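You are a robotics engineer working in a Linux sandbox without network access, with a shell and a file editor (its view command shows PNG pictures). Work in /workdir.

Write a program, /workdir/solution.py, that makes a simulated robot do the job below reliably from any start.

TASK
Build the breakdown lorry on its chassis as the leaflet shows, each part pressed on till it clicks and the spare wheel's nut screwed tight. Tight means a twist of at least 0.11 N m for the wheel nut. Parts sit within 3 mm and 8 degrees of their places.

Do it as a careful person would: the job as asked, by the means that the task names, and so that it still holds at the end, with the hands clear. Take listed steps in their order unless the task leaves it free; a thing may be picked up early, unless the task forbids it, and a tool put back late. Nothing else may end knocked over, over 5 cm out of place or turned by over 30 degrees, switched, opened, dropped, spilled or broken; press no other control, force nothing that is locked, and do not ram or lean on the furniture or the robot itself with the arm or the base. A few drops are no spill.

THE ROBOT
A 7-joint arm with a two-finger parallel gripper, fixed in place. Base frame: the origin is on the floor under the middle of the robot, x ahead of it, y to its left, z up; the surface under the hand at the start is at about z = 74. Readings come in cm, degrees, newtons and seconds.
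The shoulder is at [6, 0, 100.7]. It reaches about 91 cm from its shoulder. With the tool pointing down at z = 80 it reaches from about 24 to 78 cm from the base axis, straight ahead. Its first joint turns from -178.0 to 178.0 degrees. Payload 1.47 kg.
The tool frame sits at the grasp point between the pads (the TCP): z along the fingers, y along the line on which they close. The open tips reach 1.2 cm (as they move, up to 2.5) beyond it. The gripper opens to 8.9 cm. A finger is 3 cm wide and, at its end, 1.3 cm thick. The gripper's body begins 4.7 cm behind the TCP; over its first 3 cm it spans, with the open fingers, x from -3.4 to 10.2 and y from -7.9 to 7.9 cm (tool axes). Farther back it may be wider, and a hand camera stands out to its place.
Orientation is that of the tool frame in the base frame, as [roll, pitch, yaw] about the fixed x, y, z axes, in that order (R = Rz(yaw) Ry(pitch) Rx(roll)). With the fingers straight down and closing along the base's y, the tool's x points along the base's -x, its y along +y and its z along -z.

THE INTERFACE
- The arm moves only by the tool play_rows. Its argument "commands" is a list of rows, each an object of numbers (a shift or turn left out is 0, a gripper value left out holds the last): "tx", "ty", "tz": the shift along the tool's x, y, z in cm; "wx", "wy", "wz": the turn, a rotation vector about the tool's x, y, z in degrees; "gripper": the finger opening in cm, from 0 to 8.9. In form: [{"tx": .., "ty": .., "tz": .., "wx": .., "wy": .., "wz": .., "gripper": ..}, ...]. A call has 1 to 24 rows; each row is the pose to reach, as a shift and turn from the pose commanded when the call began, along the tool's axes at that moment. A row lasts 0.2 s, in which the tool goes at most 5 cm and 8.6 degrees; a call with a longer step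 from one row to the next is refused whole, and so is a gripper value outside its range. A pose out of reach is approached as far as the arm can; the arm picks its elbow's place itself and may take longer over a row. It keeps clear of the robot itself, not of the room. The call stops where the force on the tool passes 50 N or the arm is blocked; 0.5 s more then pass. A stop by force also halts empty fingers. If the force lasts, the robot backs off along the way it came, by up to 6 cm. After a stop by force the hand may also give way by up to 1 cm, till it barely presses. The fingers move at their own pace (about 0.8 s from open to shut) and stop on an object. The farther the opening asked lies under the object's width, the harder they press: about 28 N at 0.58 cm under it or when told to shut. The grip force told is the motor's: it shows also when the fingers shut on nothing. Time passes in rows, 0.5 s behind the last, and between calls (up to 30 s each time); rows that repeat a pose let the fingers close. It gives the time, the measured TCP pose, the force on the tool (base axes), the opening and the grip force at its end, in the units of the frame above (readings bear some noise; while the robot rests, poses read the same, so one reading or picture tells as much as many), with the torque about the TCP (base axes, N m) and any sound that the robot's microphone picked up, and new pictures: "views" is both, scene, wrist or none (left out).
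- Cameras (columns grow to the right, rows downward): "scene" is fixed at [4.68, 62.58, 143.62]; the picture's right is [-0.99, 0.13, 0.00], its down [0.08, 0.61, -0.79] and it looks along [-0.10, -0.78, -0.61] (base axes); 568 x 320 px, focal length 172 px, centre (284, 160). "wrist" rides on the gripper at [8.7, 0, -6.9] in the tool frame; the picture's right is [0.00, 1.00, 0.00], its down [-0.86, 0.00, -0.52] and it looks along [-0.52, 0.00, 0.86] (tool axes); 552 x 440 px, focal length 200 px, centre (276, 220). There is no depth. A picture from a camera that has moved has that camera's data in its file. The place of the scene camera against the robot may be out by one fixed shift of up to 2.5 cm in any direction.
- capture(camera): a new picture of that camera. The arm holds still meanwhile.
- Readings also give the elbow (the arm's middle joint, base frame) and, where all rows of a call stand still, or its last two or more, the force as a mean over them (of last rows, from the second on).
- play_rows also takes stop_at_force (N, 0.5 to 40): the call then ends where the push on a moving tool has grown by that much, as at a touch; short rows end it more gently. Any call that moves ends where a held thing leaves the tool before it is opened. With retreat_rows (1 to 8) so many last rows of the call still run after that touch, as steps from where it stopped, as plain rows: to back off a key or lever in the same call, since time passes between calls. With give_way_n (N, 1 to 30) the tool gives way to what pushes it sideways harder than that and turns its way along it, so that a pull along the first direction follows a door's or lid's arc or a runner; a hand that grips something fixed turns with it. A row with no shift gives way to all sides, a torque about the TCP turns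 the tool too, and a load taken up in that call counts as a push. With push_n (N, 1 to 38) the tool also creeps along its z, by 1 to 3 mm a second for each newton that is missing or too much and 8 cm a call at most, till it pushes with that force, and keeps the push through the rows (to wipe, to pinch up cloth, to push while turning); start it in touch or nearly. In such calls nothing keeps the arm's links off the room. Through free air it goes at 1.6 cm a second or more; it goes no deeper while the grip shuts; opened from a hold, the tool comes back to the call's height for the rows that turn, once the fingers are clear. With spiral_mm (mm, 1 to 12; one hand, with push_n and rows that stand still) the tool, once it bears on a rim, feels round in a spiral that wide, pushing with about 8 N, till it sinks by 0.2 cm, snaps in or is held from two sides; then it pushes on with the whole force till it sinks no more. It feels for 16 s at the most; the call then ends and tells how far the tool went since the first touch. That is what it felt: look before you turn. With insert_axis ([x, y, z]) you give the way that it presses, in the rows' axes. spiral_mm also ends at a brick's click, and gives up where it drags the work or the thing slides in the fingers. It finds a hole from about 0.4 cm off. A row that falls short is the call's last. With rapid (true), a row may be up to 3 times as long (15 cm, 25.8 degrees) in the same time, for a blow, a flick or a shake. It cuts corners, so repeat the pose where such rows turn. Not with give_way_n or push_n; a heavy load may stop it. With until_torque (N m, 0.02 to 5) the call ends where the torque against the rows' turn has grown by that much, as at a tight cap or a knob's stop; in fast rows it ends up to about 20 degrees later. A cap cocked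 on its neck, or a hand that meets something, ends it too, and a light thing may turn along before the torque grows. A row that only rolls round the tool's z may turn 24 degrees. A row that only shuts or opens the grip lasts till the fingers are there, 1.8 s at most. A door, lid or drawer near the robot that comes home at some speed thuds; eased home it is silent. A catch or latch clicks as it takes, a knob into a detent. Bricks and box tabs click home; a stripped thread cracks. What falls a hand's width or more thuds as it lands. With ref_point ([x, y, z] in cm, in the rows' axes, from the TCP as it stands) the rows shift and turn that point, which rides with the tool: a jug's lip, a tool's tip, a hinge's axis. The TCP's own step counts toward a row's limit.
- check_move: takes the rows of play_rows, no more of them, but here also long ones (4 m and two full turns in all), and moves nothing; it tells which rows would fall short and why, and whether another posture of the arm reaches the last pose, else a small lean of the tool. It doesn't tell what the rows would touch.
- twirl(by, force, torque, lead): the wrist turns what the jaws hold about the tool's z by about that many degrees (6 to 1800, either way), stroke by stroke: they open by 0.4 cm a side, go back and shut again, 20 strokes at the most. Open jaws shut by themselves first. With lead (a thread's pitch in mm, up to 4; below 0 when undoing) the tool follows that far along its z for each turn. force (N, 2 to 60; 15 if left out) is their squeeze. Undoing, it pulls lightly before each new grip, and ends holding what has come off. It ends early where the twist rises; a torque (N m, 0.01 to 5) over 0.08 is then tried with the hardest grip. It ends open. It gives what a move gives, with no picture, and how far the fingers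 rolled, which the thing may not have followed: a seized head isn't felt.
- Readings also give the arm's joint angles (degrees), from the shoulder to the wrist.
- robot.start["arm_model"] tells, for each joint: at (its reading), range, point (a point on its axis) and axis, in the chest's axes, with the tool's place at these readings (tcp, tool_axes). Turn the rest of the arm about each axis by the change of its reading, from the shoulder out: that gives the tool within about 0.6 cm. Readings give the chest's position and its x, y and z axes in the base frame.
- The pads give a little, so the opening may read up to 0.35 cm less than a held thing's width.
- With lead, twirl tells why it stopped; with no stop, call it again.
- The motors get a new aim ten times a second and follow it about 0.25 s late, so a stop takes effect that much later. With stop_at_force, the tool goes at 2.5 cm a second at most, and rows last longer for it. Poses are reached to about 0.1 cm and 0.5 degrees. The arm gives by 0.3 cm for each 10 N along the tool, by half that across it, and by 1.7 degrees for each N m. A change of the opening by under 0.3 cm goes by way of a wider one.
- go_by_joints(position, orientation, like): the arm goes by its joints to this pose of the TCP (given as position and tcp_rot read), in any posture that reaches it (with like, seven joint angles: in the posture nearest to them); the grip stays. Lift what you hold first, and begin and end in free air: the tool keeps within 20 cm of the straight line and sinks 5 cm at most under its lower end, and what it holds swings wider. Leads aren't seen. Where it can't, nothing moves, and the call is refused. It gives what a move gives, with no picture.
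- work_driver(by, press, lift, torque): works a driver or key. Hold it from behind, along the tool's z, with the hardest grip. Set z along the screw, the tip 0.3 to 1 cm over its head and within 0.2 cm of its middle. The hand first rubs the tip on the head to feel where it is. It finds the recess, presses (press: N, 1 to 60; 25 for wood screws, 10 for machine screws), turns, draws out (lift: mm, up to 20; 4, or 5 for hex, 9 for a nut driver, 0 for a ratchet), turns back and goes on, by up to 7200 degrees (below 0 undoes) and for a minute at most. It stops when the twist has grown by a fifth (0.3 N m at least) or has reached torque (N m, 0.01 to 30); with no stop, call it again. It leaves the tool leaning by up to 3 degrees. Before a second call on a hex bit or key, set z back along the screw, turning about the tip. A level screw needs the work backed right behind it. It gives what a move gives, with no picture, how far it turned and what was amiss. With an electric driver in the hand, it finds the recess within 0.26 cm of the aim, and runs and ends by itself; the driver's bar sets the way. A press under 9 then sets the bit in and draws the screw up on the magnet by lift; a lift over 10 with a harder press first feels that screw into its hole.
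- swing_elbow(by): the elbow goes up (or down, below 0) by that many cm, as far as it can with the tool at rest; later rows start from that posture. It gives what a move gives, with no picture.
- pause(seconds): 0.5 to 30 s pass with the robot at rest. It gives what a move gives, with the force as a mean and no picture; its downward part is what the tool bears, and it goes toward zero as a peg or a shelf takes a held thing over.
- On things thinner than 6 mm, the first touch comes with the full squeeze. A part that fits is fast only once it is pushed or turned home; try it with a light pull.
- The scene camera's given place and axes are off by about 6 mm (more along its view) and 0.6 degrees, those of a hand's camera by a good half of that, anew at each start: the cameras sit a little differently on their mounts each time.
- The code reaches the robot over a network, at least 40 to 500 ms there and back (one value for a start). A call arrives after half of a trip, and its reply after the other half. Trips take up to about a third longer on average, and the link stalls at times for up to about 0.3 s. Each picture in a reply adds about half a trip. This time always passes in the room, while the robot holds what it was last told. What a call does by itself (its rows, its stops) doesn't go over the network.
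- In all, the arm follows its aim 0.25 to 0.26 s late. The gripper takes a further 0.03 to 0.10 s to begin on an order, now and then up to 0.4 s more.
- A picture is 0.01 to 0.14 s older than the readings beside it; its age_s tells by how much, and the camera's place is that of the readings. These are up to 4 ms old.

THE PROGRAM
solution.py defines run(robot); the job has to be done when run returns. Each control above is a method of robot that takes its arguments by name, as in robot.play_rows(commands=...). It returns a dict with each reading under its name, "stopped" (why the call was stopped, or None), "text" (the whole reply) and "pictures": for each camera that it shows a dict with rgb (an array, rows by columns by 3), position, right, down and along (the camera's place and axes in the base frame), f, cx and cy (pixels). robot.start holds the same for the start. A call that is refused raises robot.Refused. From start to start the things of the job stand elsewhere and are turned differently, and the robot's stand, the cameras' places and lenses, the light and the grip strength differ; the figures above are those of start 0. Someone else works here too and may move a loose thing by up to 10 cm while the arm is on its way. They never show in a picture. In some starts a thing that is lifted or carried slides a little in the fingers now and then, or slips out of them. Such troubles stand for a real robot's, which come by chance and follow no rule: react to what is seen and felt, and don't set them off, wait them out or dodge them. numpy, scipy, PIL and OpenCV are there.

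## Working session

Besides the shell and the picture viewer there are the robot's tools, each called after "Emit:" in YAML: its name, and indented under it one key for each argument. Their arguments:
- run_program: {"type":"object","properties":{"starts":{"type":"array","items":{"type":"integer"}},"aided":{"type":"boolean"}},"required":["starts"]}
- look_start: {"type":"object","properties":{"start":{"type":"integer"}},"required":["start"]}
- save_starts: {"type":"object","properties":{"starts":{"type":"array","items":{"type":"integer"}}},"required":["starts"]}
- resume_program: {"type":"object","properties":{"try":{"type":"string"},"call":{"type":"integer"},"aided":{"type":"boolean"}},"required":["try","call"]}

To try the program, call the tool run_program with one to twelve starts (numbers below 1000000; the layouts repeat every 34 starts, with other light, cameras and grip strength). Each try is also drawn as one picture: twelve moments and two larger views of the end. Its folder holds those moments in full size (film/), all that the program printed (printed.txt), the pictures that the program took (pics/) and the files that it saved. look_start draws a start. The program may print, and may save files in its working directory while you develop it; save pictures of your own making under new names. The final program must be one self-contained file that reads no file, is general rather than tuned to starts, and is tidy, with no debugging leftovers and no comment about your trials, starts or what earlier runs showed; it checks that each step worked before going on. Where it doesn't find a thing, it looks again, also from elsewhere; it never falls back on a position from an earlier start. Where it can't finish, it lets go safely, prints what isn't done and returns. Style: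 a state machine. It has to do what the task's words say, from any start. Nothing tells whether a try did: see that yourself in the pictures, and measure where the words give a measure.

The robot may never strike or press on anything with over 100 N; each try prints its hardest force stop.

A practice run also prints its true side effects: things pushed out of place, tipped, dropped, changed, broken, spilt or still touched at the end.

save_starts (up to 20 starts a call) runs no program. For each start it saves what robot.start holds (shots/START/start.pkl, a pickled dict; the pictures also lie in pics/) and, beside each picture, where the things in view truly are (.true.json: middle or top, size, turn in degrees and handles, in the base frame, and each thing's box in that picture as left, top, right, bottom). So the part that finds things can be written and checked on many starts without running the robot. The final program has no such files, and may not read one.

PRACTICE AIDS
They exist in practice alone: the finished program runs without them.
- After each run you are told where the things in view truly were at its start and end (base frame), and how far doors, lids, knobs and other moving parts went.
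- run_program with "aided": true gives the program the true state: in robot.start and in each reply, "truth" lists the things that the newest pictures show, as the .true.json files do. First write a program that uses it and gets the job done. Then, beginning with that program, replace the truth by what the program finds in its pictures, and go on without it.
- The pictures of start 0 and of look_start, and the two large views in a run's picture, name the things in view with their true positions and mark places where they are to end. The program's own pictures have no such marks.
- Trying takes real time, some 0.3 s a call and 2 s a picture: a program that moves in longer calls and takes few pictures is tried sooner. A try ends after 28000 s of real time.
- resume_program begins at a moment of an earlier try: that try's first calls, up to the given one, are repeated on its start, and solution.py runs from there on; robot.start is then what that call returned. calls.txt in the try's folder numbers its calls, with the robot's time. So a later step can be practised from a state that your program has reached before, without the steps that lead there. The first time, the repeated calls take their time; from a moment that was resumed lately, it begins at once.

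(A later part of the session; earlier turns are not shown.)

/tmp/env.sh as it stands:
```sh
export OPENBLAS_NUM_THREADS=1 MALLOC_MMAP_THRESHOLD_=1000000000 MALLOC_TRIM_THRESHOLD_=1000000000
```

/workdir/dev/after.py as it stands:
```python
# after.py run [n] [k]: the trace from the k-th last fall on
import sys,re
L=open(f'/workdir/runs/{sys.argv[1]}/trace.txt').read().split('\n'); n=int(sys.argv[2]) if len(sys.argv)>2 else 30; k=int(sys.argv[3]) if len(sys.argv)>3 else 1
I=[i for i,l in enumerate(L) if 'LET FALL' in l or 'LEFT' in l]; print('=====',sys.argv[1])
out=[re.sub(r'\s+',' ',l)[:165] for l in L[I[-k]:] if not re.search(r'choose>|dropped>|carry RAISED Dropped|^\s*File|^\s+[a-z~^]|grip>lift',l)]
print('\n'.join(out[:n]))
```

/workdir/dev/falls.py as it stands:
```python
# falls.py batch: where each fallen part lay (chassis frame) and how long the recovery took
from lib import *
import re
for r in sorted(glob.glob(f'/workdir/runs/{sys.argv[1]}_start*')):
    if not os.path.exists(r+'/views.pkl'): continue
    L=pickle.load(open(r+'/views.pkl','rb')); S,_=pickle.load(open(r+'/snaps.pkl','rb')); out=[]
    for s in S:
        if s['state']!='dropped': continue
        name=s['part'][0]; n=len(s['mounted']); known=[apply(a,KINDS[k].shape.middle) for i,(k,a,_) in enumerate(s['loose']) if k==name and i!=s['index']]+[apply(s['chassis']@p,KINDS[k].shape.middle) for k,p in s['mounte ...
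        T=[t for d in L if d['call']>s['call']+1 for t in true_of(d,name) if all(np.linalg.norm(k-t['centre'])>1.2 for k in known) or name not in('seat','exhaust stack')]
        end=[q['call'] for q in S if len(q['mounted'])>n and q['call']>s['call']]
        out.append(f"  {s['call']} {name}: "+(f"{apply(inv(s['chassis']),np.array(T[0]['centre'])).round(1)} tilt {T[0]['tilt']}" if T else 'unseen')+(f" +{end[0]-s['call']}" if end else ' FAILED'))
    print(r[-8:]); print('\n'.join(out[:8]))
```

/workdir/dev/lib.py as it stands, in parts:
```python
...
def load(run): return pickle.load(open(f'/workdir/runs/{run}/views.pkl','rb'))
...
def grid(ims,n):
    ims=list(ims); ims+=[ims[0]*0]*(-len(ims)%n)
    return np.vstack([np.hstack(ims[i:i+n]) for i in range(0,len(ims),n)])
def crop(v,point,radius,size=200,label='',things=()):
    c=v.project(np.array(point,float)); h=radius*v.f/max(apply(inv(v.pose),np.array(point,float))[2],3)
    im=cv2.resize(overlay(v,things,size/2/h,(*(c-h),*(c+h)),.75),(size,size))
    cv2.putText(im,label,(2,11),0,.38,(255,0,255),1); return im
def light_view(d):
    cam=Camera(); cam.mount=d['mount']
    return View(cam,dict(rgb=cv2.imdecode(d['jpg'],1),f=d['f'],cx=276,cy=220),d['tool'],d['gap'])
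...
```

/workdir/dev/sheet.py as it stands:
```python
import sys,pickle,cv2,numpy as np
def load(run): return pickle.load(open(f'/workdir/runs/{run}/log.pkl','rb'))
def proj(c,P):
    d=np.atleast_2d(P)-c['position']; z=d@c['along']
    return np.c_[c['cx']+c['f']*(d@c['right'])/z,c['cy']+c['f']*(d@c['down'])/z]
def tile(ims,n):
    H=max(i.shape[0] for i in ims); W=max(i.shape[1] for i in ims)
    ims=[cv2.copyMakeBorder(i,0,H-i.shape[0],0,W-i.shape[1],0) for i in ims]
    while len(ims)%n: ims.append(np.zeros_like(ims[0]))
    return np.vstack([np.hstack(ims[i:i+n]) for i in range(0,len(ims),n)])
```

Emit:
run_program:
  starts: [400,401,402,403,404,405,406,407,408,409,410,411]
  aided: true

```text
start 400: the program ran to its end; ended at 1524 s after 438 calls; force stops 0; side effects: none; picture: runs/035_start400/film.png
truly, at the start (base frame, cm): spare wheel middle [51.8, -37.0, 75.4], turned -87.0 degrees; drive motor middle [55.0, 26.8, 75.8], turned -87.0 degrees; lorry bonnet middle [61.3, 25.5, 76.3], turned -90.0 degrees; front bumper middle [35.2, 15.2, 74.8], turned -10.0 degrees; dashboard middle [46.7, 24.7, 76.3], turned 25.0 degrees; lorry seat middle [34.5, 27.3, 76.0], turned -116.0 degrees; lorry seat middle [46.7, 1.3, 76.0], turned -119.0 degrees; lorry cab middle [58.6, 12.8, 78.1], turned -88.0 degrees; battery pack middle [42.7, -4.6, 75.3], turned 131.0 degrees; exhaust stack middle [43.0, -34.5, 78.3], turned -89.0 degrees; exhaust stack middle [43.0, -40.5, 78.3], turned -90.0 degrees; crane post middle [45.1, -22.9, 76.3], turned -55.0 degrees; crane jib middle [34.5, -44.8, 77.9], turned -136.0 degrees; light bar middle [54.9, -51.2, 75.3], turned 99.0 degrees; wheel nut middle [35.6, -33.2, 74.7], turned -5.0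 degrees; crane parts tray middle [52.0, -43.0, 74.6], turned -90.0 degrees
truly, at the end (base frame, cm): spare wheel middle [57.0, -19.1, 81.6], turned -126.0 degrees; lorry bonnet middle [57.0, -2.0, 82.5], turned -90.0 degrees; front bumper middle [57.0, 2.7, 81.4], turned -90.0 degrees; lorry cab middle [57.0, -8.7, 84.3], turned -90.0 degrees; battery pack middle [57.0, -13.3, 81.9], turned 90.0 degrees; exhaust stack middle [60.0, -13.0, 84.5], turned -88.0 degrees; exhaust stack middle [54.0, -13.0, 84.5], turned -91.0 degrees; crane post middle [57.0, -25.3, 82.9], turned -90.0 degrees; crane jib middle [57.0, -26.7, 88.5], turned -90.0 degrees; light bar middle [57.0, -7.9, 88.4], turned 90.0 degrees; wheel nut middle [57.0, -19.1, 83.4], turned 43.0 degrees; lorry chassis middle [57.0, -12.0, 78.9], turned -90.0 degrees; lorry leaflet middle [89.0, -12.2, 87.3], turned -88.0 degrees; crane parts tray middle [52.0, -43.0, 74.6], turned -90.0 degrees; cab parts tray middle [52.0, 19.0, 74.6], turned -90.0 degrees
The drive motor has left the fingers.
The light bar has left the fingers.
The lorry is built.
mounted 15 pics 168 real 2838s waiting 1864s

start 401: the program ran to its end; ended at 1601 s after 441 calls; force stops 0; side effects: none; picture: runs/035_start401/film.png
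truly, at the start (base frame, cm): spare wheel middle [56.8, -22.0, 75.4], turned -87.0 degrees; drive motor middle [38.3, 36.7, 75.4], turned 113.0 degrees; lorry bonnet middle [66.3, 40.5, 76.3], turned -90.0 degrees; front bumper middle [47.3, 39.2, 75.2], turned 2.0 degrees; dashboard middle [47.3, 26.0, 76.3], turned 104.0 degrees; lorry seat middle [49.8, 31.8, 76.4], turned 115.0 degrees; lorry seat middle [44.4, 6.3, 76.0], turned -21.0 degrees; lorry cab middle [38.5, 27.1, 77.7], turned 80.0 degrees; battery pack middle [42.3, 16.1, 75.3], turned -160.0 degrees; exhaust stack middle [48.0, -19.5, 78.3], turned -89.0 degrees; exhaust stack middle [48.0, -25.5, 78.3], turned -90.0 degrees; crane post middle [59.7, -44.9, 76.3], turned 106.0 degrees; crane jib middle [65.3, -33.9, 78.3], turned -88.0 degrees; light bar middle [37.7, -17.7, 74.9], turned -127.0 degrees; wheel nut middle [38.3, -10.3, 74.7], turned -83.0 degrees; cab parts tray middle [57.0, 34.0, 74.6], turned -90.0 degrees
truly, at the end (base frame, cm): spare wheel middle [62.0, -4.2, 81.6], turned -92.0 degrees; lorry bonnet middle [62.0, 13.0, 82.5], turned -90.0 degrees; front bumper middle [62.0, 17.7, 81.4], turned -90.0 degrees; lorry cab middle [62.0, 6.3, 84.3], turned -90.0 degrees; battery pack middle [62.0, 1.7, 81.9], turned -90.0 degrees; exhaust stack middle [65.0, 2.0, 84.5], turned -90.0 degrees; exhaust stack middle [59.0, 2.0, 84.5], turned -90.0 degrees; crane post middle [61.9, -10.3, 82.9], turned 90.0 degrees; crane jib middle [61.9, -11.7, 88.5], turned -90.0 degrees; light bar middle [62.0, 7.1, 88.4], turned -90.0 degrees; wheel nut middle [61.9, -4.1, 83.4], turned -88.0 degrees; lorry chassis middle [62.0, 3.0, 78.9], turned -90.0 degrees; lorry leaflet middle [94.3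, 7.6, 87.3], turned -92.0 degrees; crane parts tray middle [57.0, -28.0, 74.6], turned -90.0 degrees; cab parts tray middle [57.0, 34.0, 74.6], turned -90.0 degrees
The dashboard has left the fingers.
The light bar has left the fingers.
The lorry is built.
mounted 15 pics 155 real 2904s waiting 1942s

start 402: the program ran to its end; ended at 1489 s after 340 calls; force stops 0; side effects: none; picture: runs/035_start402/film.png
truly, at the start (base frame, cm): spare wheel middle [40.9, -27.3, 75.0], turned -93.0 degrees; drive motor middle [48.8, 10.0, 75.8], turned -147.0 degrees; lorry bonnet middle [66.3, 25.5, 76.3], turned -90.0 degrees; front bumper middle [46.9, 26.0, 75.2], turned 175.0 degrees; dashboard middle [40.0, -0.6, 75.9], turned -45.0 degrees; lorry seat middle [52.4, 1.7, 76.0], turned -107.0 degrees; lorry seat middle [38.8, 17.7, 76.0], turned 108.0 degrees; lorry cab middle [45.5, -13.8, 77.7], turned -33.0 degrees; battery pack middle [49.0, 15.9, 75.7], turned 98.0 degrees; exhaust stack middle [48.0, -34.5, 78.3], turned -89.0 degrees; exhaust stack middle [48.0, -40.5, 78.3], turned -90.0 degrees; crane post middle [72.2, -53.7, 76.3], turned 74.0 degrees; crane jib middle [37.0, -51.0, 77.9], turned -24.0 degrees; light bar middle [61.3, -52.6, 75.3], turned 80.0 degrees; wheel nut middle [38.4, -33.7, 74.7], turned -19.0 degrees; lorry chassis middle [62.0, -12.0, 78.9], turned -90.0 degrees
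truly, at the end (base frame, cm): spare wheel middle [40.9, -27.3, 75.0], turned -93.0 degrees; drive motor middle [62.0, -2.0, 82.1], turned -90.0 degrees; lorry bonnet middle [66.3, 25.5, 76.3], turned -90.0 degrees; front bumper middle [46.9, 26.0, 75.2], turned 175.0 degrees; dashboard middle [62.0, -7.3, 82.5], turned -90.0 degrees; lorry seat middle [81.7, -5.5, 75.2], turned -169.0 degrees; lorry seat middle [60.5, -10.1, 82.6], turned -90.0 degrees; lorry cab middle [45.5, -13.8, 77.7], turned -33.0 degrees; battery pack middle [62.0, -13.3, 81.9], turned 90.0 degrees; exhaust stack middle [48.0, -34.5, 78.3], turned -89.0 degrees; exhaust stack middle [48.0, -40.5, 78.3], turned -90.0 degrees; crane post middle [72.2, -53.7, 76.3], turned 74.0 degrees; crane jib middle [37.0, -51.0, 77.9], turned -24.0 degrees; light bar middle [61.3, -52.6, 75.3], turned 80.0 degrees; wheel nut middle [38.4, -33.7, 74.7], turned -19.0 degrees
The battery pack has slid between the pads.
The seat has left the fingers.
Giving up: the seat could not be mounted.
Not done: seat, cab, bumper, bonnet, spare wheel, wheel nut, light bar, exhaust stack, exhaust stack, crane post, crane jib.
mounted 4 pics 190 real 3013s waiting 1537s

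start 403: the program ran to its end; ended at 1276 s after 385 calls; force stops 0; side effects: none; picture: runs/035_start403/film.png
truly, at the start (base frame, cm): spare wheel middle [61.7, -21.9, 75.4], turned -83.0 degrees; drive motor middle [65.0, 41.8, 75.8], turned -87.0 degrees; lorry bonnet middle [41.5, 36.8, 75.9], turned 95.0 degrees; front bumper middle [54.1, 34.4, 75.2], turned -79.0 degrees; dashboard middle [44.6, 17.3, 75.9], turned 21.0 degrees; lorry seat middle [53.8, 14.4, 76.0], turned -25.0 degrees; lorry seat middle [56.5, 39.7, 76.4], turned 120.0 degrees; lorry cab middle [53.1, 2.7, 77.7], turned 5.0 degrees; battery pack middle [44.1, 6.3, 75.3], turned 65.0 degrees; exhaust stack middle [52.7, -20.0, 78.3], turned -85.0 degrees; exhaust stack middle [53.2, -26.0, 78.3], turned -86.0 degrees; crane post middle [42.8, -15.5, 76.3], turned -45.0 degrees; crane jib middle [71.7, -37.3, 78.3], turned 17.0 degrees; light bar middle [78.8, -11.7, 74.9], turned -85.0 degrees; wheel nut middle [56.9, -7.2, 74.7], turned 22.0 degrees
truly, at the end (base frame, cm): spare wheel middle [66.9, -4.1, 81.6], turned -88.0 degrees; lorry bonnet middle [67.0, 13.0, 82.5], turned -90.0 degrees; front bumper middle [67.0, 17.7, 81.4], turned -90.0 degrees; lorry cab middle [67.0, 6.3, 84.3], turned -91.0 degrees; battery pack middle [67.0, 1.7, 81.9], turned 90.0 degrees; exhaust stack middle [70.0, 2.0, 84.5], turned -1.0 degrees; exhaust stack middle [64.0, 2.0, 84.5], turned -90.0 degrees; crane post middle [67.0, -10.3, 82.9], turned -90.0 degrees; crane jib middle [67.0, -11.6, 88.5], turned -90.0 degrees; light bar middle [67.0, 7.1, 88.4], turned -90.0 degrees; wheel nut middle [67.0, -4.1, 83.4], turned 101.0 degrees; lorry chassis middle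 [67.0, 3.0, 78.9], turned -90.0 degrees; lorry leaflet middle [97.8, -1.2, 87.3], turned -92.0 degrees; crane parts tray middle [62.3, -27.8, 74.6], turned -86.0 degrees; cab parts tray middle [62.0, 34.0, 74.6], turned -90.0 degrees
The battery pack has slid between the pads.
The crane post has slid between the pads.
The lorry is built.
mounted 15 pics 138 real 2541s waiting 1701s

start 404: the program ran to its end; ended at 1665 s after 502 calls; force stops 0; side effects: none; picture: runs/035_start404/film.png
truly, at the start (base frame, cm): spare wheel middle [36.9, -35.2, 75.0], turned -139.0 degrees; drive motor middle [38.5, 24.2, 75.4], turned -179.0 degrees; lorry bonnet middle [38.3, 33.1, 75.9], turned 15.0 degrees; front bumper middle [44.7, 9.7, 74.8], turned 52.0 degrees; dashboard middle [53.8, 36.5, 76.3], turned 2.0 degrees; lorry seat middle [48.8, 34.8, 76.4], turned -97.0 degrees; lorry seat middle [47.7, 47.1, 76.0], turned -18.0 degrees; lorry cab middle [63.6, 22.8, 78.1], turned -88.0 degrees; battery pack middle [48.8, 26.2, 75.7], turned -75.0 degrees; exhaust stack middle [48.0, -24.5, 78.3], turned -89.0 degrees; exhaust stack middle [48.0, -30.5, 78.3], turned -90.0 degrees; crane post middle [48.0, -13.8, 76.3], turned 177.0 degrees; crane jib middle [48.3, -50.8, 77.9], turned -54.0 degrees; light bar middle [49.5, 1.1, 74.9], turned -34.0 degrees; wheel nut middle [69.7, -50.6, 74.7], turned 98.0 degrees
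truly, at the end (base frame, cm): spare wheel middle [61.9, -9.1, 81.6], turned -130.0 degrees; lorry bonnet middle [62.0, 8.0, 82.5], turned -90.0 degrees; front bumper middle [62.0, 12.7, 81.4], turned -90.0 degrees; lorry cab middle [62.0, 1.3, 84.3], turned -90.0 degrees; battery pack middle [62.0, -3.3, 81.9], turned -90.0 degrees; exhaust stack middle [65.0, -3.0, 84.5], turned -90.0 degrees; exhaust stack middle [59.0, -3.0, 84.5], turned 0.0 degrees; crane post middle [61.9, -15.3, 82.9], turned -90.0 degrees; crane jib middle [61.9, -16.6, 88.5], turned -90.0 degrees; light bar middle [62.0, 2.1, 88.4], turned -90.0 degrees; wheel nut middle [62.0, -9.1, 83.4], turned 12.0 degrees; lorry chassis middle [62.0, -2.0, 78.9], turned -90.0 degrees; lorry leaflet middle [93.3, -1.2, 87.3], turned -92.0 degrees; crane parts tray middle [57.0, -33.0, 74.6], turned -90.0 degrees; cab parts tray middle [57.0, 29.0, 74.6], turned -90.0 degrees
The cab has left the fingers.
The exhaust stack has left the fingers.
The lorry is built.
mounted 15 pics 180 real 3159s waiting 1967s

start 405: the program ran to its end; ended at 1862 s after 543 calls; force stops 0; side effects: none; picture: runs/035_start405/film.png
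truly, at the start (base frame, cm): spare wheel middle [35.5, -21.0, 75.0], turned -124.0 degrees; drive motor middle [55.0, 46.8, 75.8], turned -87.0 degrees; lorry bonnet middle [61.3, 45.5, 76.3], turned -90.0 degrees; front bumper middle [42.3, 44.2, 75.2], turned 2.0 degrees; dashboard middle [33.3, 36.4, 75.9], turned 151.0 degrees; lorry seat middle [43.4, 32.7, 76.4], turned 22.0 degrees; lorry seat middle [36.3, 23.5, 76.0], turned -14.0 degrees; lorry cab middle [42.8, 16.3, 77.7], turned -105.0 degrees; battery pack middle [34.0, 16.7, 75.3], turned -158.0 degrees; exhaust stack middle [43.0, -14.5, 78.3], turned -89.0 degrees; exhaust stack middle [43.0, -20.5, 78.3], turned -90.0 degrees; crane post middle [38.9, -4.5, 76.3], turned 44.0 degrees; crane jib middle [55.7, -40.3, 77.9], turned 70.0 degrees; light bar middle [37.6, 3.9, 74.9], turned -34.0 degrees; wheel nut middle [40.8, -39.4, 74.7], turned -72.0 degrees; lorry chassis middle [57.0, 8.0, 78.9], turned -90.0 degrees
truly, at the end (base frame, cm): spare wheel middle [57.0, 0.9, 81.6], turned -25.0 degrees; lorry bonnet middle [57.0, 18.0, 82.5], turned -90.0 degrees; front bumper middle [57.0, 22.7, 81.4], turned -90.0 degrees; lorry cab middle [57.0, 11.3, 84.3], turned -90.0 degrees; battery pack middle [56.9, 6.7, 81.9], turned -90.0 degrees; exhaust stack middle [53.9, 7.0, 84.5], turned -90.0 degrees; exhaust stack middle [59.9, 7.0, 84.5], turned -91.0 degrees; crane post middle [56.9, -5.3, 82.9], turned 90.0 degrees; crane jib middle [56.9, -6.7, 88.5], turned -90.0 degrees; light bar middle [57.0, 12.1, 88.4], turned -90.0 degrees; wheel nut middle [56.9, 0.9, 83.4], turned -80.0 degrees; lorry chassis middle [56.9, 8.0, 78.9], turned -90.0 degrees; lorry leaflet middle [88.8, 11.7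, 87.3], turned -91.0 degrees; crane parts tray middle [52.0, -23.0, 74.6], turned -90.0 degrees; cab parts tray middle [52.0, 39.0, 74.6], turned -90.0 degrees
The battery pack has left the fingers.
Held up in approach: stopped in row 10: the force on the tool changed by as much as was asked; the commanded pose now lies on the row's line, as far along as the tool got.
Held up in approach: stopped in row 10: the force on the tool changed by as much as was asked; the commanded pose now lies on the row's line, as far along as the tool got.
The battery pack has slid between the pads.
The battery pack has slid between the pads.
The seat has left the fingers.
The bumper has left the fingers.
The wheel nut has left the fingers.
The lorry is built.
mounted 15 pics 196 real 3222s waiting 2040s

start 406: the program ran to its end; ended at 2218 s after 628 calls; force stops 0; side effects: none; picture: runs/035_start406/film.png
truly, at the start (base frame, cm): spare wheel middle [56.8, -17.0, 75.4], turned -87.0 degrees; drive motor middle [60.0, 46.8, 75.8], turned -87.0 degrees; lorry bonnet middle [66.3, 45.5, 76.3], turned -90.0 degrees; front bumper middle [38.8, 29.3, 74.8], turned -177.0 degrees; dashboard middle [48.6, 47.2, 76.3], turned -169.0 degrees; lorry seat middle [45.9, 36.9, 76.4], turned -98.0 degrees; lorry seat middle [49.2, 56.6, 76.0], turned -144.0 degrees; lorry cab middle [63.6, 32.8, 78.1], turned -88.0 degrees; battery pack middle [49.1, 14.3, 75.3], turned 144.0 degrees; exhaust stack middle [48.0, -14.5, 78.3], turned -89.0 degrees; exhaust stack middle [48.0, -20.5, 78.3], turned -90.0 degrees; crane post middle [43.9, 6.4, 76.3], turned 64.0 degrees; crane jib middle [65.3, -28.9, 78.3], turned -88.0 degrees; light bar middle [39.7, -25.1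, 74.9], turned 15.0 degrees; wheel nut middle [72.7, -36.2, 74.7], turned 52.0 degrees; lorry chassis middle [62.0, 8.0, 78.9], turned -90.0 degrees
truly, at the end (base frame, cm): spare wheel middle [61.9, 0.8, 81.6], turned -73.0 degrees; lorry bonnet middle [62.0, 17.9, 82.5], turned -90.0 degrees; front bumper middle [62.0, 22.7, 81.4], turned -90.0 degrees; lorry seat middle [60.5, 9.8, 82.6], turned -90.0 degrees; lorry cab middle [62.0, 11.2, 84.3], turned -90.0 degrees; battery pack middle [61.9, 6.6, 81.9], turned 90.0 degrees; exhaust stack middle [48.0, -14.5, 78.3], turned -89.0 degrees; exhaust stack middle [48.0, -20.5, 78.3], turned -90.0 degrees; crane post middle [43.9, 6.4, 76.3], turned 64.0 degrees; crane jib middle [65.3, -28.9, 78.3], turned -88.0 degrees; light bar middle [39.7, -25.1, 74.9], turned 15.0 degrees; lorry chassis middle [61.9, 7.9, 78.9], turned -90.0 degrees; crane parts tray middle [57.0, -23.0, 74.6], turned -90.0 degrees; lorry leaflet middle [93.6, 11.3, 87.3], turned -92.0 degrees
The wheel nut has left the fingers.
Giving up: the wheel nut could not be mounted.
Not done: wheel nut, light bar, exhaust stack, exhaust stack, crane post, crane jib.
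mounted 9 pics 399 real 3601s waiting 2143s

start 407: the program ran to its end; ended at 1678 s after 456 calls; force stops 0; side effects: none; picture: runs/035_start407/film.png
truly, at the start (base frame, cm): spare wheel middle [31.5, -12.5, 75.0], turned -143.0 degrees; drive motor middle [28.0, 16.3, 75.4], turned 63.0 degrees; lorry bonnet middle [61.3, 40.5, 76.3], turned -90.0 degrees; front bumper middle [46.6, 5.0, 74.8], turned -177.0 degrees; dashboard middle [33.2, 41.5, 75.9], turned 53.0 degrees; lorry seat middle [41.2, 13.7, 76.0], turned -113.0 degrees; lorry seat middle [41.7, 42.0, 76.4], turned 110.0 degrees; lorry cab middle [58.6, 27.8, 78.1], turned -88.0 degrees; battery pack middle [39.1, -5.4, 75.3], turned -24.0 degrees; exhaust stack middle [43.0, -19.5, 78.3], turned -89.0 degrees; exhaust stack middle [43.0, -25.5, 78.3], turned -90.0 degrees; crane post middle [35.6, -36.6, 76.3], turned -122.0 degrees; crane jib middle [60.3, -37.2, 78.3], turned 179.0 degrees; light bar middle [61.8, -41.6, 74.9], turned 97.0 degrees; wheel nut middle [40.4, -43.0, 74.7], turned -95.0 degrees; lorry chassis middle [57.0, 3.0, 78.9], turned -90.0 degrees
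truly, at the end (base frame, cm): spare wheel middle [56.9, -4.1, 81.6], turned -142.0 degrees; lorry bonnet middle [57.0, 13.0, 82.5], turned -90.0 degrees; front bumper middle [57.0, 17.7, 81.4], turned -91.0 degrees; lorry seat middle [55.5, 4.9, 82.6], turned -91.0 degrees; lorry cab middle [56.9, 6.3, 84.3], turned -91.0 degrees; battery pack middle [56.9, 1.7, 81.9], turned -91.0 degrees; exhaust stack middle [53.9, 2.0, 84.5], turned -90.0 degrees; exhaust stack middle [59.9, 2.0, 84.5], turned -91.0 degrees; crane post middle [56.9, -10.3, 82.9], turned -91.0 degrees; crane jib middle [56.8, -11.7, 88.5], turned -91.0 degrees; light bar middle [56.9, 7.1, 88.4], turned 90.0 degrees; wheel nut middle [56.9, -4.1, 83.4], turned -102.0 degrees; lorry chassis middle [56.9, 3.0, 78.9], turned -90.0 degrees; lorry leaflet middle [88.5, 3.1, 87.3], turned -91.0 degrees; crane parts tray middle [52.0, -28.0, 74.6], turned -90.0 degrees; cab parts tray middle [52.0, 34.0, 74.6], turned -90.0 degrees
The bonnet has left the fingers.
The lorry is built.
mounted 15 pics 171 real 3070s waiting 1912s

start 408: the program ran to its end; ended at 1609 s after 334 calls; force stops 0; side effects: none; picture: runs/035_start408/film.png
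truly, at the start (base frame, cm): spare wheel middle [47.9, -8.3, 75.0], turned 97.0 degrees; drive motor middle [60.0, 31.8, 75.8], turned -87.0 degrees; lorry bonnet middle [49.4, 16.1, 76.3], turned -110.0 degrees; front bumper middle [40.8, 28.4, 74.8], turned -170.0 degrees; dashboard middle [51.1, 6.6, 75.9], turned -113.0 degrees; lorry seat middle [52.8, 44.5, 76.0], turned -98.0 degrees; lorry seat middle [38.6, -5.5, 76.0], turned 1.0 degrees; lorry cab middle [63.6, 17.8, 78.1], turned -88.0 degrees; battery pack middle [40.5, 8.5, 75.3], turned 19.0 degrees; exhaust stack middle [48.0, -29.5, 78.3], turned -89.0 degrees; exhaust stack middle [48.0, -35.5, 78.3], turned -90.0 degrees; crane post middle [64.4, -56.3, 76.3], turned 176.0 degrees; crane jib middle [37.1, -35.9, 77.9], turned 113.0 degrees; light bar middle [38.2, -43.8, 74.9], turned -157.0 degrees; wheel nut middle [37.7, -10.6, 74.7], turned 63.0 degrees
truly, at the end (base frame, cm): spare wheel middle [47.9, -8.3, 75.0], turned 97.0 degrees; drive motor middle [60.7, 6.6, 75.3], turned 89.0 degrees; lorry bonnet middle [49.4, 16.1, 76.3], turned -110.0 degrees; front bumper middle [40.8, 28.4, 74.8], turned -170.0 degrees; dashboard middle [51.1, 6.6, 75.9], turned -113.0 degrees; lorry seat middle [52.8, 44.5, 76.0], turned -98.0 degrees; lorry seat middle [38.6, -5.5, 76.0], turned 1.0 degrees; lorry cab middle [63.6, 17.8, 78.1], turned -88.0 degrees; battery pack middle [62.0, -8.3, 81.9], turned 90.0 degrees; exhaust stack middle [48.0, -29.5, 78.3], turned -89.0 degrees; exhaust stack middle [48.0, -35.5, 78.3], turned -90.0 degrees; crane post middle [64.4, -56.3, 76.3], turned 176.0 degrees; crane jib middle [37.1, -35.9, 77.9], turned 113.0 degrees; light bar middle [38.2, -43.8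, 74.9], turned -157.0 degrees; wheel nut middle [37.7, -10.6, 74.7], turned 63.0 degrees; crane parts tray middle [57.0, -38.0, 74.6], turned -90.0 degrees
The drive motor has left the fingers.
Held up in look_round: out of reach.
Giving up: the drive motor could not be mounted.
Not done: drive motor, dashboard, seat, seat, cab, bumper, bonnet, spare wheel, wheel nut, light bar, exhaust stack, exhaust stack, crane post, crane jib.
mounted 1 pics 235 real 3304s waiting 1523s

start 409: the program ran to its end; ended at 1992 s after 571 calls; force stops 0; side effects: none; picture: runs/035_start409/film.png
truly, at the start (base frame, cm): spare wheel middle [39.0, -2.4, 75.0], turned 17.0 degrees; drive motor middle [41.2, 20.8, 75.4], turned 62.0 degrees; lorry bonnet middle [38.3, 33.1, 75.9], turned 141.0 degrees; front bumper middle [48.5, 35.5, 75.2], turned 21.0 degrees; dashboard middle [53.9, 41.5, 76.3], turned 2.0 degrees; lorry seat middle [46.6, 14.9, 76.0], turned -137.0 degrees; lorry seat middle [39.9, 9.0, 76.0], turned 49.0 degrees; lorry cab middle [63.6, 27.8, 78.1], turned -88.0 degrees; battery pack middle [50.0, 4.2, 75.3], turned 175.0 degrees; exhaust stack middle [48.0, -19.5, 78.3], turned -89.0 degrees; exhaust stack middle [48.0, -25.5, 78.3], turned -90.0 degrees; crane post middle [36.8, -38.8, 76.3], turned -36.0 degrees; crane jib middle [46.8, -34.7, 78.3], turned -80.0 degrees; light bar middle [66.0, -21.2, 75.3], turned 0.0 degrees; wheel nut middle [34.7, -32.9, 74.7], turned -75.0 degrees; lorry chassis middle [62.0, 3.0, 78.9], turned -90.0 degrees
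truly, at the end (base frame, cm): spare wheel middle [61.9, -4.2, 81.6], turned 12.0 degrees; lorry bonnet middle [62.0, 13.0, 82.5], turned -90.0 degrees; front bumper middle [62.0, 17.7, 81.4], turned -90.0 degrees; lorry seat middle [60.5, 4.9, 82.6], turned -90.0 degrees; lorry cab middle [62.0, 6.3, 84.3], turned -90.0 degrees; battery pack middle [62.0, 1.7, 81.9], turned 90.0 degrees; exhaust stack middle [65.0, 1.9, 84.5], turned -92.0 degrees; exhaust stack middle [59.0, 2.0, 84.5], turned -90.0 degrees; crane post middle [61.9, -10.3, 82.9], turned 90.0 degrees; crane jib middle [61.9, -11.7, 88.5], turned -90.0 degrees; light bar middle [62.0, 7.1, 88.4], turned 90.0 degrees; wheel nut middle [61.9, -4.1, 83.4], turned -86.0 degrees; lorry chassis middle [62.0, 3.0, 78.9], turned -90.0 degrees; lorry leaflet middle [92.7, 3.3, 87.3], turned -91.0 degrees; crane parts tray middle [57.0, -28.0, 74.6], turned -90.0 degrees; cab parts tray middle [57.0, 35.0, 74.6], turned -89.0 degrees
The drive motor has left the fingers.
The dashboard has left the fingers.
The bonnet has left the fingers.
The spare wheel has left the fingers.
The crane post has left the fingers.
The lorry is built.
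mounted 15 pics 224 real 3273s waiting 1985s

start 410: the program ran to its end; ended at 1250 s after 360 calls; force stops 0; side effects: none; picture: runs/035_start410/film.png
truly, at the start (base frame, cm): spare wheel middle [40.3, -15.1, 75.0], turned -116.0 degrees; drive motor middle [45.3, 28.9, 75.4], turned 82.0 degrees; lorry bonnet middle [71.3, 45.5, 76.3], turned -90.0 degrees; front bumper middle [45.4, 12.5, 74.8], turned 30.0 degrees; dashboard middle [52.2, 31.9, 76.3], turned 178.0 degrees; lorry seat middle [57.3, 30.3, 76.4], turned 137.0 degrees; lorry seat middle [44.8, 40.5, 76.0], turned -42.0 degrees; lorry cab middle [68.6, 32.8, 78.1], turned -88.0 degrees; battery pack middle [53.5, 21.9, 75.3], turned 37.0 degrees; exhaust stack middle [53.0, -14.5, 78.3], turned -89.0 degrees; exhaust stack middle [53.0, -20.5, 78.3], turned -90.0 degrees; crane post middle [51.8, -41.3, 76.3], turned 78.0 degrees; crane jib middle [51.5, 3.9, 77.9], turned -19.0 degrees; light bar middle [43.0, -6.9, 74.9], turned -63.0 degrees; wheel nut middle [44.7, -25.5, 74.7], turned 3.0 degrees; crane parts tray middle [62.0, -23.0, 74.6], turned -90.0 degrees
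truly, at the end (base frame, cm): spare wheel middle [67.0, 0.9, 81.6], turned -130.0 degrees; lorry bonnet middle [67.0, 18.0, 82.5], turned -90.0 degrees; front bumper middle [67.0, 22.7, 81.4], turned -90.0 degrees; lorry cab middle [67.0, 11.3, 84.3], turned -90.0 degrees; battery pack middle [67.0, 6.7, 81.9], turned 89.0 degrees; exhaust stack middle [64.0, 7.0, 84.5], turned -91.0 degrees; exhaust stack middle [70.0, 7.0, 84.5], turned -89.0 degrees; crane post middle [67.0, -5.3, 82.9], turned 90.0 degrees; crane jib middle [67.0, -6.7, 88.5], turned -90.0 degrees; light bar middle [67.0, 12.1, 88.4], turned -90.0 degrees; wheel nut middle [67.0, 0.9, 83.4], turned 19.0 degrees; lorry chassis middle [67.0, 8.0, 78.9], turned -90.0 degrees; lorry leaflet middle [98.7, 7.9, 87.3], turned -93.0 degrees; crane parts tray middle [62.0, -23.0, 74.6], turned -90.0 degrees; cab parts tray middle [62.0, 39.0, 74.6], turned -90.0 degrees
The bonnet has slid between the pads.
The bonnet has slid between the pads.
The lorry is built.
mounted 15 pics 130 real 2473s waiting 1684s

start 411: the program ran to its end; ended at 1800 s after 514 calls; force stops 0; side effects: none; picture: runs/035_start411/film.png
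truly, at the start (base frame, cm): spare wheel middle [46.1, -12.3, 75.0], turned -8.0 degrees; drive motor middle [51.7, 3.8, 75.4], turned 172.0 degrees; lorry bonnet middle [71.3, 30.5, 76.3], turned -90.0 degrees; front bumper middle [43.1, 6.7, 74.8], turned -42.0 degrees; dashboard middle [55.8, 25.3, 76.3], turned -98.0 degrees; lorry seat middle [36.4, 25.0, 76.0], turned -153.0 degrees; lorry seat middle [46.0, 24.4, 76.0], turned 163.0 degrees; lorry cab middle [54.6, 17.7, 78.1], turned 172.0 degrees; battery pack middle [52.3, 32.6, 75.7], turned -126.0 degrees; exhaust stack middle [53.0, -29.5, 78.3], turned -89.0 degrees; exhaust stack middle [53.0, -35.5, 78.3], turned -90.0 degrees; crane post middle [55.1, -9.5, 76.3], turned -139.0 degrees; crane jib middle [70.3, -43.9, 78.3], turned -88.0 degrees; light bar middle [51.3, -53.8, 74.9], turned 86.0 degrees; wheel nut middle [36.7, -29.0, 74.7], turned 33.0 degrees
truly, at the end (base frame, cm): spare wheel middle [67.0, -14.2, 81.6], turned 11.0 degrees; lorry bonnet middle [67.0, 3.0, 82.5], turned -90.0 degrees; front bumper middle [67.0, 7.7, 81.4], turned -90.0 degrees; lorry cab middle [67.0, -3.7, 84.3], turned -89.0 degrees; battery pack middle [67.0, -8.3, 81.9], turned -90.0 degrees; exhaust stack middle [70.0, -8.0, 84.5], turned -91.0 degrees; exhaust stack middle [64.0, -8.0, 84.5], turned -90.0 degrees; crane post middle [67.0, -20.3, 82.9], turned -90.0 degrees; crane jib middle [67.0, -21.7, 88.5], turned -90.0 degrees; light bar middle [67.0, -2.9, 88.4], turned 90.0 degrees; wheel nut middle [67.0, -14.1, 83.4], turned -1.0 degrees; lorry chassis middle [67.0, -7.0, 78.9], turned -90.0 degrees; lorry leaflet middle [98.7, -6.9, 87.3], turned -88.0 degrees; crane parts tray middle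 [62.0, -38.0, 74.6], turned -90.0 degrees; cab parts tray middle [62.0, 24.0, 74.6], turned -90.0 degrees
The drive motor has left the fingers.
The seat has left the fingers.
The seat has slid between the pads.
The bumper has slid between the pads.
The spare wheel has left the fingers.
The wheel nut has left the fingers.
The light bar has left the fingers.
The exhaust stack has left the fingers.
The crane post has left the fingers.
The lorry is built.
mounted 15 pics 197 real 4280s waiting 2008s
```

```bash
cd /workdir; . /tmp/env.sh; for r in 402 406 408; do python dev/after.py 035_start$r 32; done; cd dev; python falls.py 035
```

```text
===== 035_start402
 ! LET FALL [ 63.34 -10.72 91.71]
[138 421s] look_round>choose +seat[81.74 -5.49 75.17]up0.0s0.85
[142 440s] locate>prepare views 2 score 0.84 up 0.00 mid-true [ 0.01 -0.09 -0.03] tilt 90 lead 166
[142 440s] prepare>choose 
[146 479s] locate>prepare views 2 score 0.82 up 0.00 mid-true [ 0.04 -0.07 -0.03] tilt 90 lead 184
[146 479s] prepare>choose 
[148 496s] locate>prepare views 2 score 0.84 up 0.00 mid-true [ 0.05 -0.01 -0.03] tilt 90 lead 120
[148 496s] prepare>choose 
[164 556s] search>choose +seat[81.71 -5.51 75.17]up0.0s0.84
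[170 597s] locate>prepare views 2 score 0.84 up 0.00 mid-true [ 0.03 -0.06 -0.03] tilt 90 lead 99
[170 597s] prepare>choose 
[174 625s] locate>prepare views 2 score 0.81 up 0.00 mid-true [ 0.03 -0.05 -0.03] tilt 90 lead 190
[174 625s] prepare>choose 
[178 652s] locate>prepare views 2 score 0.84 up 0.00 mid-true [-0.01 -0.07 -0.03] tilt 90 lead 135
[178 652s] prepare>choose 
[182 681s] locate>prepare views 2 score 0.82 up 0.00 mid-true [ 0.03 -0.07 -0.03] tilt 90 lead 181
[182 681s] prepare>choose 
[198 738s] search>choose +seat[81.7 -5.53 75.17]up0.0s0.83
[203 774s] locate>prepare views 2 score 0.84 up 0.00 mid-true [ 0.02 -0.09 -0.03] tilt 90 lead 124
[203 774s] prepare>choose 
[211 810s] locate>prepare views 2 score 0.84 up 0.00 mid-true [ 0.04 -0.07 -0.03] tilt 90 lead 110
[211 810s] prepare>choose 
[215 838s] locate>prepare views 2 score 0.84 up 0.00 mid-true [ 0.05 -0.03 -0.03] tilt 90 lead 195
[215 838s] prepare>choose 
[219 868s] locate>prepare views 2 score 0.85 up 0.00 mid-true [ 0.01 -0.08 -0.02] tilt 90 lead 129
[219 868s] prepare>choose 
[234 924s] search>choose +seat[81.71 -5.59 75.17]up0.0s0.81
[237 951s] locate>prepare views 2 score 0.83 up 0.00 mid-true [ 0.04 -0.03 -0.03] tilt 90 lead 118
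[237 951s] prepare>choose 
[241 980s] locate>prepare views 2 score 0.83 up 0.00 mid-true [ 0.01 -0.08 -0.03] tilt 90 lead 119
[241 980s] prepare>choose 
[249 1020s] locate>prepare views 2 score 0.86 up 0.00 mid-true [ 0.02 -0.07 -0.03] tilt 90 lead 113
===== 035_start406
 ! LET FALL [62.01 -1.41 91.42]
[234 721s] look_round>choose 
[241 750s] search>look_under 
[250 790s] look_under>choose +wheel nut[61.21 -4.34 74.76]up1.0s0.55
[255 813s] locate>choose -wheel nut
[260 828s] look_round>choose 
[276 881s] search>look_under 
[285 923s] look_under>choose 
[290 939s] look_round>choose 
[307 992s] search>look_under 
[316 1036s] look_under>choose +wheel nut[61.18 -4.31 74.76]up1.0s0.56
[322 1069s] locate>prepare views 3 score 0.48 up -1.00 mid-true [-0.02 0.08 0.06] tilt 180 lead 9 lead 31
[322 1069s] prepare>choose 
[339 1144s] search>look_under 
[348 1187s] look_under>choose 
[353 1204s] look_round>choose 
[370 1258s] search>look_under 
[380 1305s] look_under>choose 
[385 1321s] look_round>choose 
[400 1372s] search>look_under 
[409 1413s] look_under>choose +wheel nut[61.19 -4.31 74.76]up1.0s0.53
[425 1459s] search>look_under 
[435 1506s] look_under>choose 
[440 1522s] look_round>choose 
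[455 1573s] search>look_under 
[464 1612s] look_under>choose 
[469 1629s] look_round>choose +wheel nut[46.24 5.92 78.74]up0.3s0.59
[471 1644s] locate>choose -wheel nut
[476 1661s] look_round>choose 
[493 1712s] search>look_under 
[503 1757s] look_under>choose 
[508 1773s] look_round>choose 
===== 035_start408
 ! LET FALL [62.03 4.98 86.54]
[61 205s] look_round>choose +drive motor[ 35.32 -38.86 75.26]up-0.5s0.51
[66 250s] locate>choose -drive motor
[69 267s] locate>choose -dashboard +dashboard[51.1 6.53 75.93]up1.0s0.81
[74 288s] look_round>choose 
[89 352s] search>look_under -exhaust stack +exhaust stack[ 48.02 -29.51 78.31]up1.0s0.62
[99 415s] look_under>choose 
[104 440s] look_round>choose 
[119 505s] search>look_under 
[128 564s] look_under>choose 
[133 589s] look_round>choose +drive motor[64.93 8.32 75.89]up1.0s0.54
[138 632s] locate>choose -drive motor
[146 663s] look_round>choose 
[161 728s] search>look_under 
[171 790s] look_under>choose 
[176 811s] look_round>choose +drive motor[ 64.82 -20.43 75.59]up0.0s0.51
[178 842s] locate>choose -drive motor
[183 864s] look_round>choose +drive motor[ 33.48 -37.35 75.26]up-0.5s0.48
[199 926s] search>look_under 
[208 986s] look_under>choose 
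[213 1008s] look_round>choose +drive motor[ 54.79 -21.32 75.99]up1.0s0.51
[218 1054s] locate>choose -drive motor
[223 1077s] look_round>choose 
[239 1145s] search>choose +drive motor[58.26 6.56 76.53]up-0.7s0.43
[254 1213s] search>choose +drive motor[92.84 25.15 75.48]up0.0s0.38
[259 1258s] locate>choose -drive motor
[264 1278s] look_round>choose 
[281 1348s] search>choose +drive motor[93.76 23.91 75.48]up-0.0s0.40
[286 1390s] locate>choose -drive motor
[289 1404s] look_round RAISED Blocked('out of reach') [10.3 50.1 10.2 49.9 -8.4 72.6 3.3] [75.27 18.73 94.07] spare 1.8
[292 1410s] recover>choose 
[307 1450s] search>choose +drive motor[60.08 8.05 76.17]up0.0s0.32
start400
  64 drive motor: [-28.1  14.3  -5.3] tilt 120 +72
  317 light bar: [14.3 10.1 -5.7] tilt 0 +31
start401
  76 dashboard: [-13.4 -12.3  -5.6] tilt 90 +70
  316 light bar: [-4.   0.   7.9] tilt 0 +31
start402
  132 seat: [-6.5 19.7 -5.4] tilt 90 FAILED
start403

start404
  134 cab: [-33.2  13.1  -3. ] tilt 170 +68
  389 exhaust stack: [  4.  -16.1  -5.8] tilt 93 +62
start405
  29 battery pack: [ -3.4 -10.   -5.3] tilt 0 +117
  202 seat: [-13.1  -9.9  -5.4] tilt 90 +63
  322 bumper: [-29.9  -8.8  -5.4] tilt 0 +26
  401 wheel nut: [31.9 -5.2 -5.5] tilt 0 +32
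start406
  228 wheel nut: [11.9 -0.8 -5.9] tilt 180 FAILED
start407
  202 bonnet: [  1.1 -11.3  -4.7] tilt 180 +99
start408
  54 drive motor: [-13.6  -1.2  -5.3] tilt 120 FAILED
start409
  49 drive motor: [-15.7 -12.9  -5.2] tilt 0 +21
  80 dashboard: [-17.2   0.1  -5.4] tilt 86 +110
  289 bonnet: [-26.1  -4.5  -4.3] tilt 180 +63
  365 spare wheel: [ 7.1 -0.2  1. ] tilt 0 +30
  501 crane post: [ 40.5 -30.8  -5.1] tilt 99 +46
start410

start411
  59 drive motor: [ -4.  -10.8  -5.2] tilt 0 +25
  144 seat: [-7.8 -4.2  1.6] tilt 79 +45
  265 spare wheel: [ 7.  -3.2  1.4] tilt 8 +23
  301 wheel nut: [ 24.7 -26.8  -5.9] tilt 0 +33
  347 light bar: [-1.2  0.6  7.8] tilt 0 +26
  388 exhaust stack: [1. 3. 4.] tilt 0 +33
  459 crane post: [  3.1 -11.   -4.3] tilt 0 +29
```

```bash
cd /workdir; cat dev/case.py dev/lib.py dev/r7.py
```

```text
# case.py run:call:name ... : the best two pictures of a part after a call
from lib import *
ims=[]
for a in sys.argv[1:]:
    run,call,name=a.split(':')[:3]; name=name.replace('_',' '); L=[d for d in load(run) if d['call']>int(call)+1]
    T=[t for d in L for t in true_of(d,name)]
    t=min(T,key=lambda t:np.linalg.norm(np.array(t['centre'][:2])-eval(a.split(':')[3]))) if a.count(':')>2 else T[0]
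    P=np.array(t['centre']); R=[]; print(run,t)
    for d in L:
        if any(np.linalg.norm(P-q['centre'])<1 for q in true_of(d,name)):
            v=light_view(d)
            if v.pick(v.free,v.project(P)): R.append((np.linalg.norm(v.eye-P),d['call'],v,d['state']))
    R.sort(key=lambda r:r[0]); seen=[]
    for dist,c,v,st in R:
        if any(between(v.eye-P,s)<25 for s in seen) or len(seen)==2: continue
        seen.append(v.eye-P); ims.append(crop(v,P,8,320,f'{run[-3:]} {c} {st} d{dist:.0f}'))
    ims+=[ims[0]*0]*(2-len(seen))
cv2.imwrite('/workdir/dev/v.png',grid(ims,6))
import sys,glob,pickle,time,os
sys.path.insert(0,'/workdir/dev')
from sheet import tile
for _f in sorted(glob.glob('/workdir/src/[a-y]_*.py')): exec(compile(open(_f).read(),_f,'exec'))
np.set_printoptions(precision=2,suppress=True,linewidth=190)
TN={'lorry seat':'seat','lorry cab':'cab','front bumper':'bumper','lorry bonnet':'bonnet'}
OX={'dashboard':-.36,'bumper':.15,'bonnet':.07,'crane jib':-1.3}
def tray_rim(x,y): return TRAY_RIM if (x,y)==(12.5,13) else Shape(rim_solids(2*x,2*y,1.2,.6),.3)
def toolof(r): return pose(r['position'],Rotation.from_euler('xyz',r['tcp_rot'],degrees=True).as_matrix())
def mkview(cam,r): return View(cam,r['pictures']['wrist'],toolof(r),r['finger_gap'])
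def truepose(t):
    n=TN.get(t['name'],t['name']); R=rot(Z*t['yaw'])
    if n=='lorry chassis': return pose((*t['centre'][:2],80.6),R)
    return pose(np.array([*t['centre'][:2],t['foot_top_z'][0]])+R@(X*OX.get(n,0)),R)
def truths(L):
    T={}
    for _,r in L:
        for t in r.get('truth',[]): T[(t['name'],tuple(np.round(t['centre'])))]=t
    return list(T.values())
def datasets():
    for f in sorted(glob.glob('/workdir/runs/00[89]_*/log.pkl'),key=lambda f:int(f.split('start')[1].split('/')[0])):
        yield int(f.split('start')[1].split('/')[0]),pickle.load(open(f,'rb'))
def overlay(v,things,S=2,box=None,gamma=.8):
    x0,y0,x1,y1=box or (0,0,552,440)
    im=cv2.warpAffine(v.rgb[:,:,::-1],np.array([[S,0,-x0*S],[0,S,-y0*S]],float),(int((x1-x0)*S),int((y1-y0)*S)),flags=cv2.INTER_CUBIC)
    im=(255*(im/255.)**gamma).astype(np.uint8)
    for sh,at in things:
        i,o=sh.edges_seen(apply(inv(at),v.eye)); P=apply(at,sh.edge[i]); ok=v.shows(P)
        for p,k in zip((v.project(P)[ok]-(x0,y0))*S,o[ok]): cv2.circle(im,(int(p[0]*16),int(p[1]*16)),11,(255,255,0) if k else (0,255,0),-1,cv2.LINE_AA,4)
    return im
def zoom(v,things,size=240,pad=10):
    sh,at=things[0]; uv=v.project(apply(at,sh.vertices)); c=(uv.min(0)+uv.max(0))/2; h=(uv.max(0)-uv.min(0)).max()/2+pad
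    return cv2.resize(overlay(v,things,size/2/h,(*(c-h),*(c+h))),(size,size))
import zlib
def load(run): return pickle.load(open(f'/workdir/runs/{run}/views.pkl','rb'))
def scene(d):
    cam=Camera(); cam.mount=d['mount']
    v=View(cam,dict(rgb=cv2.imdecode(d['jpg'],1),f=d['f'],cx=276,cy=220),d['tool'],d['gap'])
    B=Bench(); B.stand=B.chassis=d['chassis']; B.trays=[(tray_rim(*h[:2]),a) for h,a in d['trays']]
    if d.get('table'): B.table=np.unpackbits(np.frombuffer(zlib.decompress(d['table']),np.uint8))[:GRID[...,0].size].reshape(GRID.shape[:2])>0
    B.mounted=[(KINDS[n],p) for n,p in d['mounted'][:-1]]
    for n,p in d['mounted'][-1:]: B.loose=[Part(KINDS[n],p)]; B.mount(B.loose[0],p)
    B.loose=[Part(KINDS[n],a,s) for n,a,s in d['loose']]
    return v,B
def grid(ims,n):
    ims=list(ims); ims+=[ims[0]*0]*(-len(ims)%n)
    return np.vstack([np.hstack(ims[i:i+n]) for i in range(0,len(ims),n)])
def crop(v,point,radius,size=200,label='',things=()):
    c=v.project(np.array(point,float)); h=radius*v.f/max(apply(inv(v.pose),np.array(point,float))[2],3)
    im=cv2.resize(overlay(v,things,size/2/h,(*(c-h),*(c+h)),.75),(size,size))
    cv2.putText(im,label,(2,11),0,.38,(255,0,255),1); return im
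def light_view(d):
    cam=Camera(); cam.mount=d['mount']
    return View(cam,dict(rgb=cv2.imdecode(d['jpg'],1),f=d['f'],cx=276,cy=220),d['tool'],d['gap'])
def true_of(d,name): return [t for t in d['truth'] or [] if TN.get(t['name'],t['name'])==name]
# random fallen parts: is there a plan?
from t_short import *
from multiprocessing import Pool
import lib
RUNS=['030_start%d'%i for i in (204,206,207,208,209,210,212,213)]+['029_start%d'%i for i in (111,112,114,120,121,122)]
CACHE={}
def make(seed):
    rng=np.random.default_rng(seed); run=RUNS[seed%len(RUNS)]
    if run not in CACHE: CACHE[run]=(pickle.load(open(f'/workdir/runs/{run}/snaps.pkl','rb')),load(run)[0])
    (S,model),d0=CACHE[run]; n=rng.integers(15); d=[s for s in S if s['state']=='prepare' and len(s['mounted'])==n][-1]
    r=R(); r.start=pickle.load(open('/workdir/shots/0/start.pkl','rb')); r.start.update(model); b=Builder(r)
    _,b.bench=scene(dict(d,jpg=d0['jpg'],f=200,tool=d0['tool'],gap=8.9)); B=b.bench; p=B.loose.pop(d['index']); k=p.kind
    def ok(at):
        q=Part(k,at); P=apply(at,k.shape.cloud)
        return all(sh.depth(apply(inv(a),P)).min()>-0.02 and k.shape.depth(apply(inv(at)@a,sh.cloud)).min()>-0.02 for sh,a in B.bodies() if np.linalg.norm(apply(a,sh.middle)-q.middle)<sh.radius+k.shape.radius) and np.ptp(B.floor(P))<.1 and B.table[cell_of(P)].all() and np.abs(apply(inv(B.chassis),P)[:,1]).max()<40 and apply(inv(B.chassis),P)[:,1].max()<20.8
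    while True:
        w=np.array([(1 if abs(r_[2,:3]).max()>.97 else .4) for r_ in k.rests]); ri=rng.choice(len(w),p=w/w.sum())
        c=apply(B.chassis,np.array([rng.normal(0,14),rng.normal(-5,10),0])); c[2]=0
        at=k.standing(spin(Z,rng.uniform(0,360))@k.rests[ri],c,B.floor(c))
        if not ok(at): continue
        way=rot(Z*rng.uniform(0,360))@X*.3
        for _ in range(rng.integers(12)):
            if ok(shifted(at,way)): at=shifted(at,way)
        break
    p.at=at; B.loose.append(p); b.part=p; b.tries=2
    return b,ri,run
def one(seed):
    b,ri,run=make(seed); p=b.part; t=time.time(); nxt=b.prepare().__name__
    how='none' if nxt=='choose' else 'neighbour' if nxt=='locate' else nxt if nxt!='approach' else 'direct' if b.plan.final else 'askew' if b.plan.grasp.entry is not b.plan.grasp.tool else 'via'
    return seed,how,p.kind.name,ri,apply(inv(b.bench.chassis),p.middle).round(1),round(b.bench.chassis[0,3]),len(b.bench.mounted),round(time.time()-t)
if __name__=='__main__':
    seeds=eval(sys.argv[1])
    with Pool(2) as P: out=P.map(one,seeds,4)
    print(Counter(o[1] for o in out),'slowest',max(o[-1] for o in out))
    for o in out:
        if o[1] not in('direct','via','askew'): print(*o)
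```

```bash
cd /workdir/dev; . /tmp/env.sh; python - <<'E'
from lib import *
L=[d for d in load('035_start408') if d['state']=='look_under'][:6]
P=np.array([60.7,6.6,75.3]); ims=[]
for d in L:
    v=light_view(d); ims.append(crop(v,P,8,260,f"408 {d['call']} eye {(v.eye-P).round()}"))
L=[d for d in load('035_start406') if d['state']=='look_under'][:6]
P=np.array([61.2,-4.3,74.7]); ims+=[ims[0]*0]*(6-len(ims))
for d in L:
    v=light_view(d); ims.append(crop(v,P,8,260,f"406 {d['call']} eye {(v.eye-P).round()}"))
cv2.imwrite('v.png',grid(ims,6))
E
cat t_short.py | head -30
```

```text
from lib import *
class R: pass
def builder(run,call,state):
    S,model=pickle.load(open(f'/workdir/runs/{run}/snaps.pkl','rb')); d=[d for d in S if d['call']==call and d['state']==state][0]
    r=R(); r.start=pickle.load(open(f"/workdir/shots/{run.split('start')[1]}/start.pkl",'rb')) if os.path.exists(f"/workdir/shots/{run.split('start')[1]}") else pickle.load(open('/workdir/shots/0/start.pkl','rb'))
    r.start.update(model); b=Builder(r); L=load(run); _,b.bench=scene(dict(d,jpg=L[0]['jpg'],f=200,tool=L[0]['tool'],gap=8.9)); b.camera.mount=d['mount']; b.tries=d['tries']
    b.part=None if d['index'] is None else b.bench.loose[d['index']]; return b
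if __name__=='__main__':
  for run,call in (('012_start12',177),('012_start28',318)):
    b=builder(run,call,'locate'); arm=b.arm; bear=heading(b.part.middle-arm.shoulder)
    arm.pose=pose(arm.shoulder+rot(Z*bear)@(52,0,0),facing_down(bear)); arm.joints=arm.solve(arm.pose); print(b.part.middle,arm.limits.T)
    def follow(path,gap=None,**o):
        for p in path[::3]+path[-1:]: print(p[:3,3],'%.1f'%np.linalg.norm(arm.wrist(p)),'lean %.0f'%lean(p),arm.solve(p))
        raise Blocked()
    arm.follow=follow
    try: b.look_aslant()
    except Blocked: pass
```

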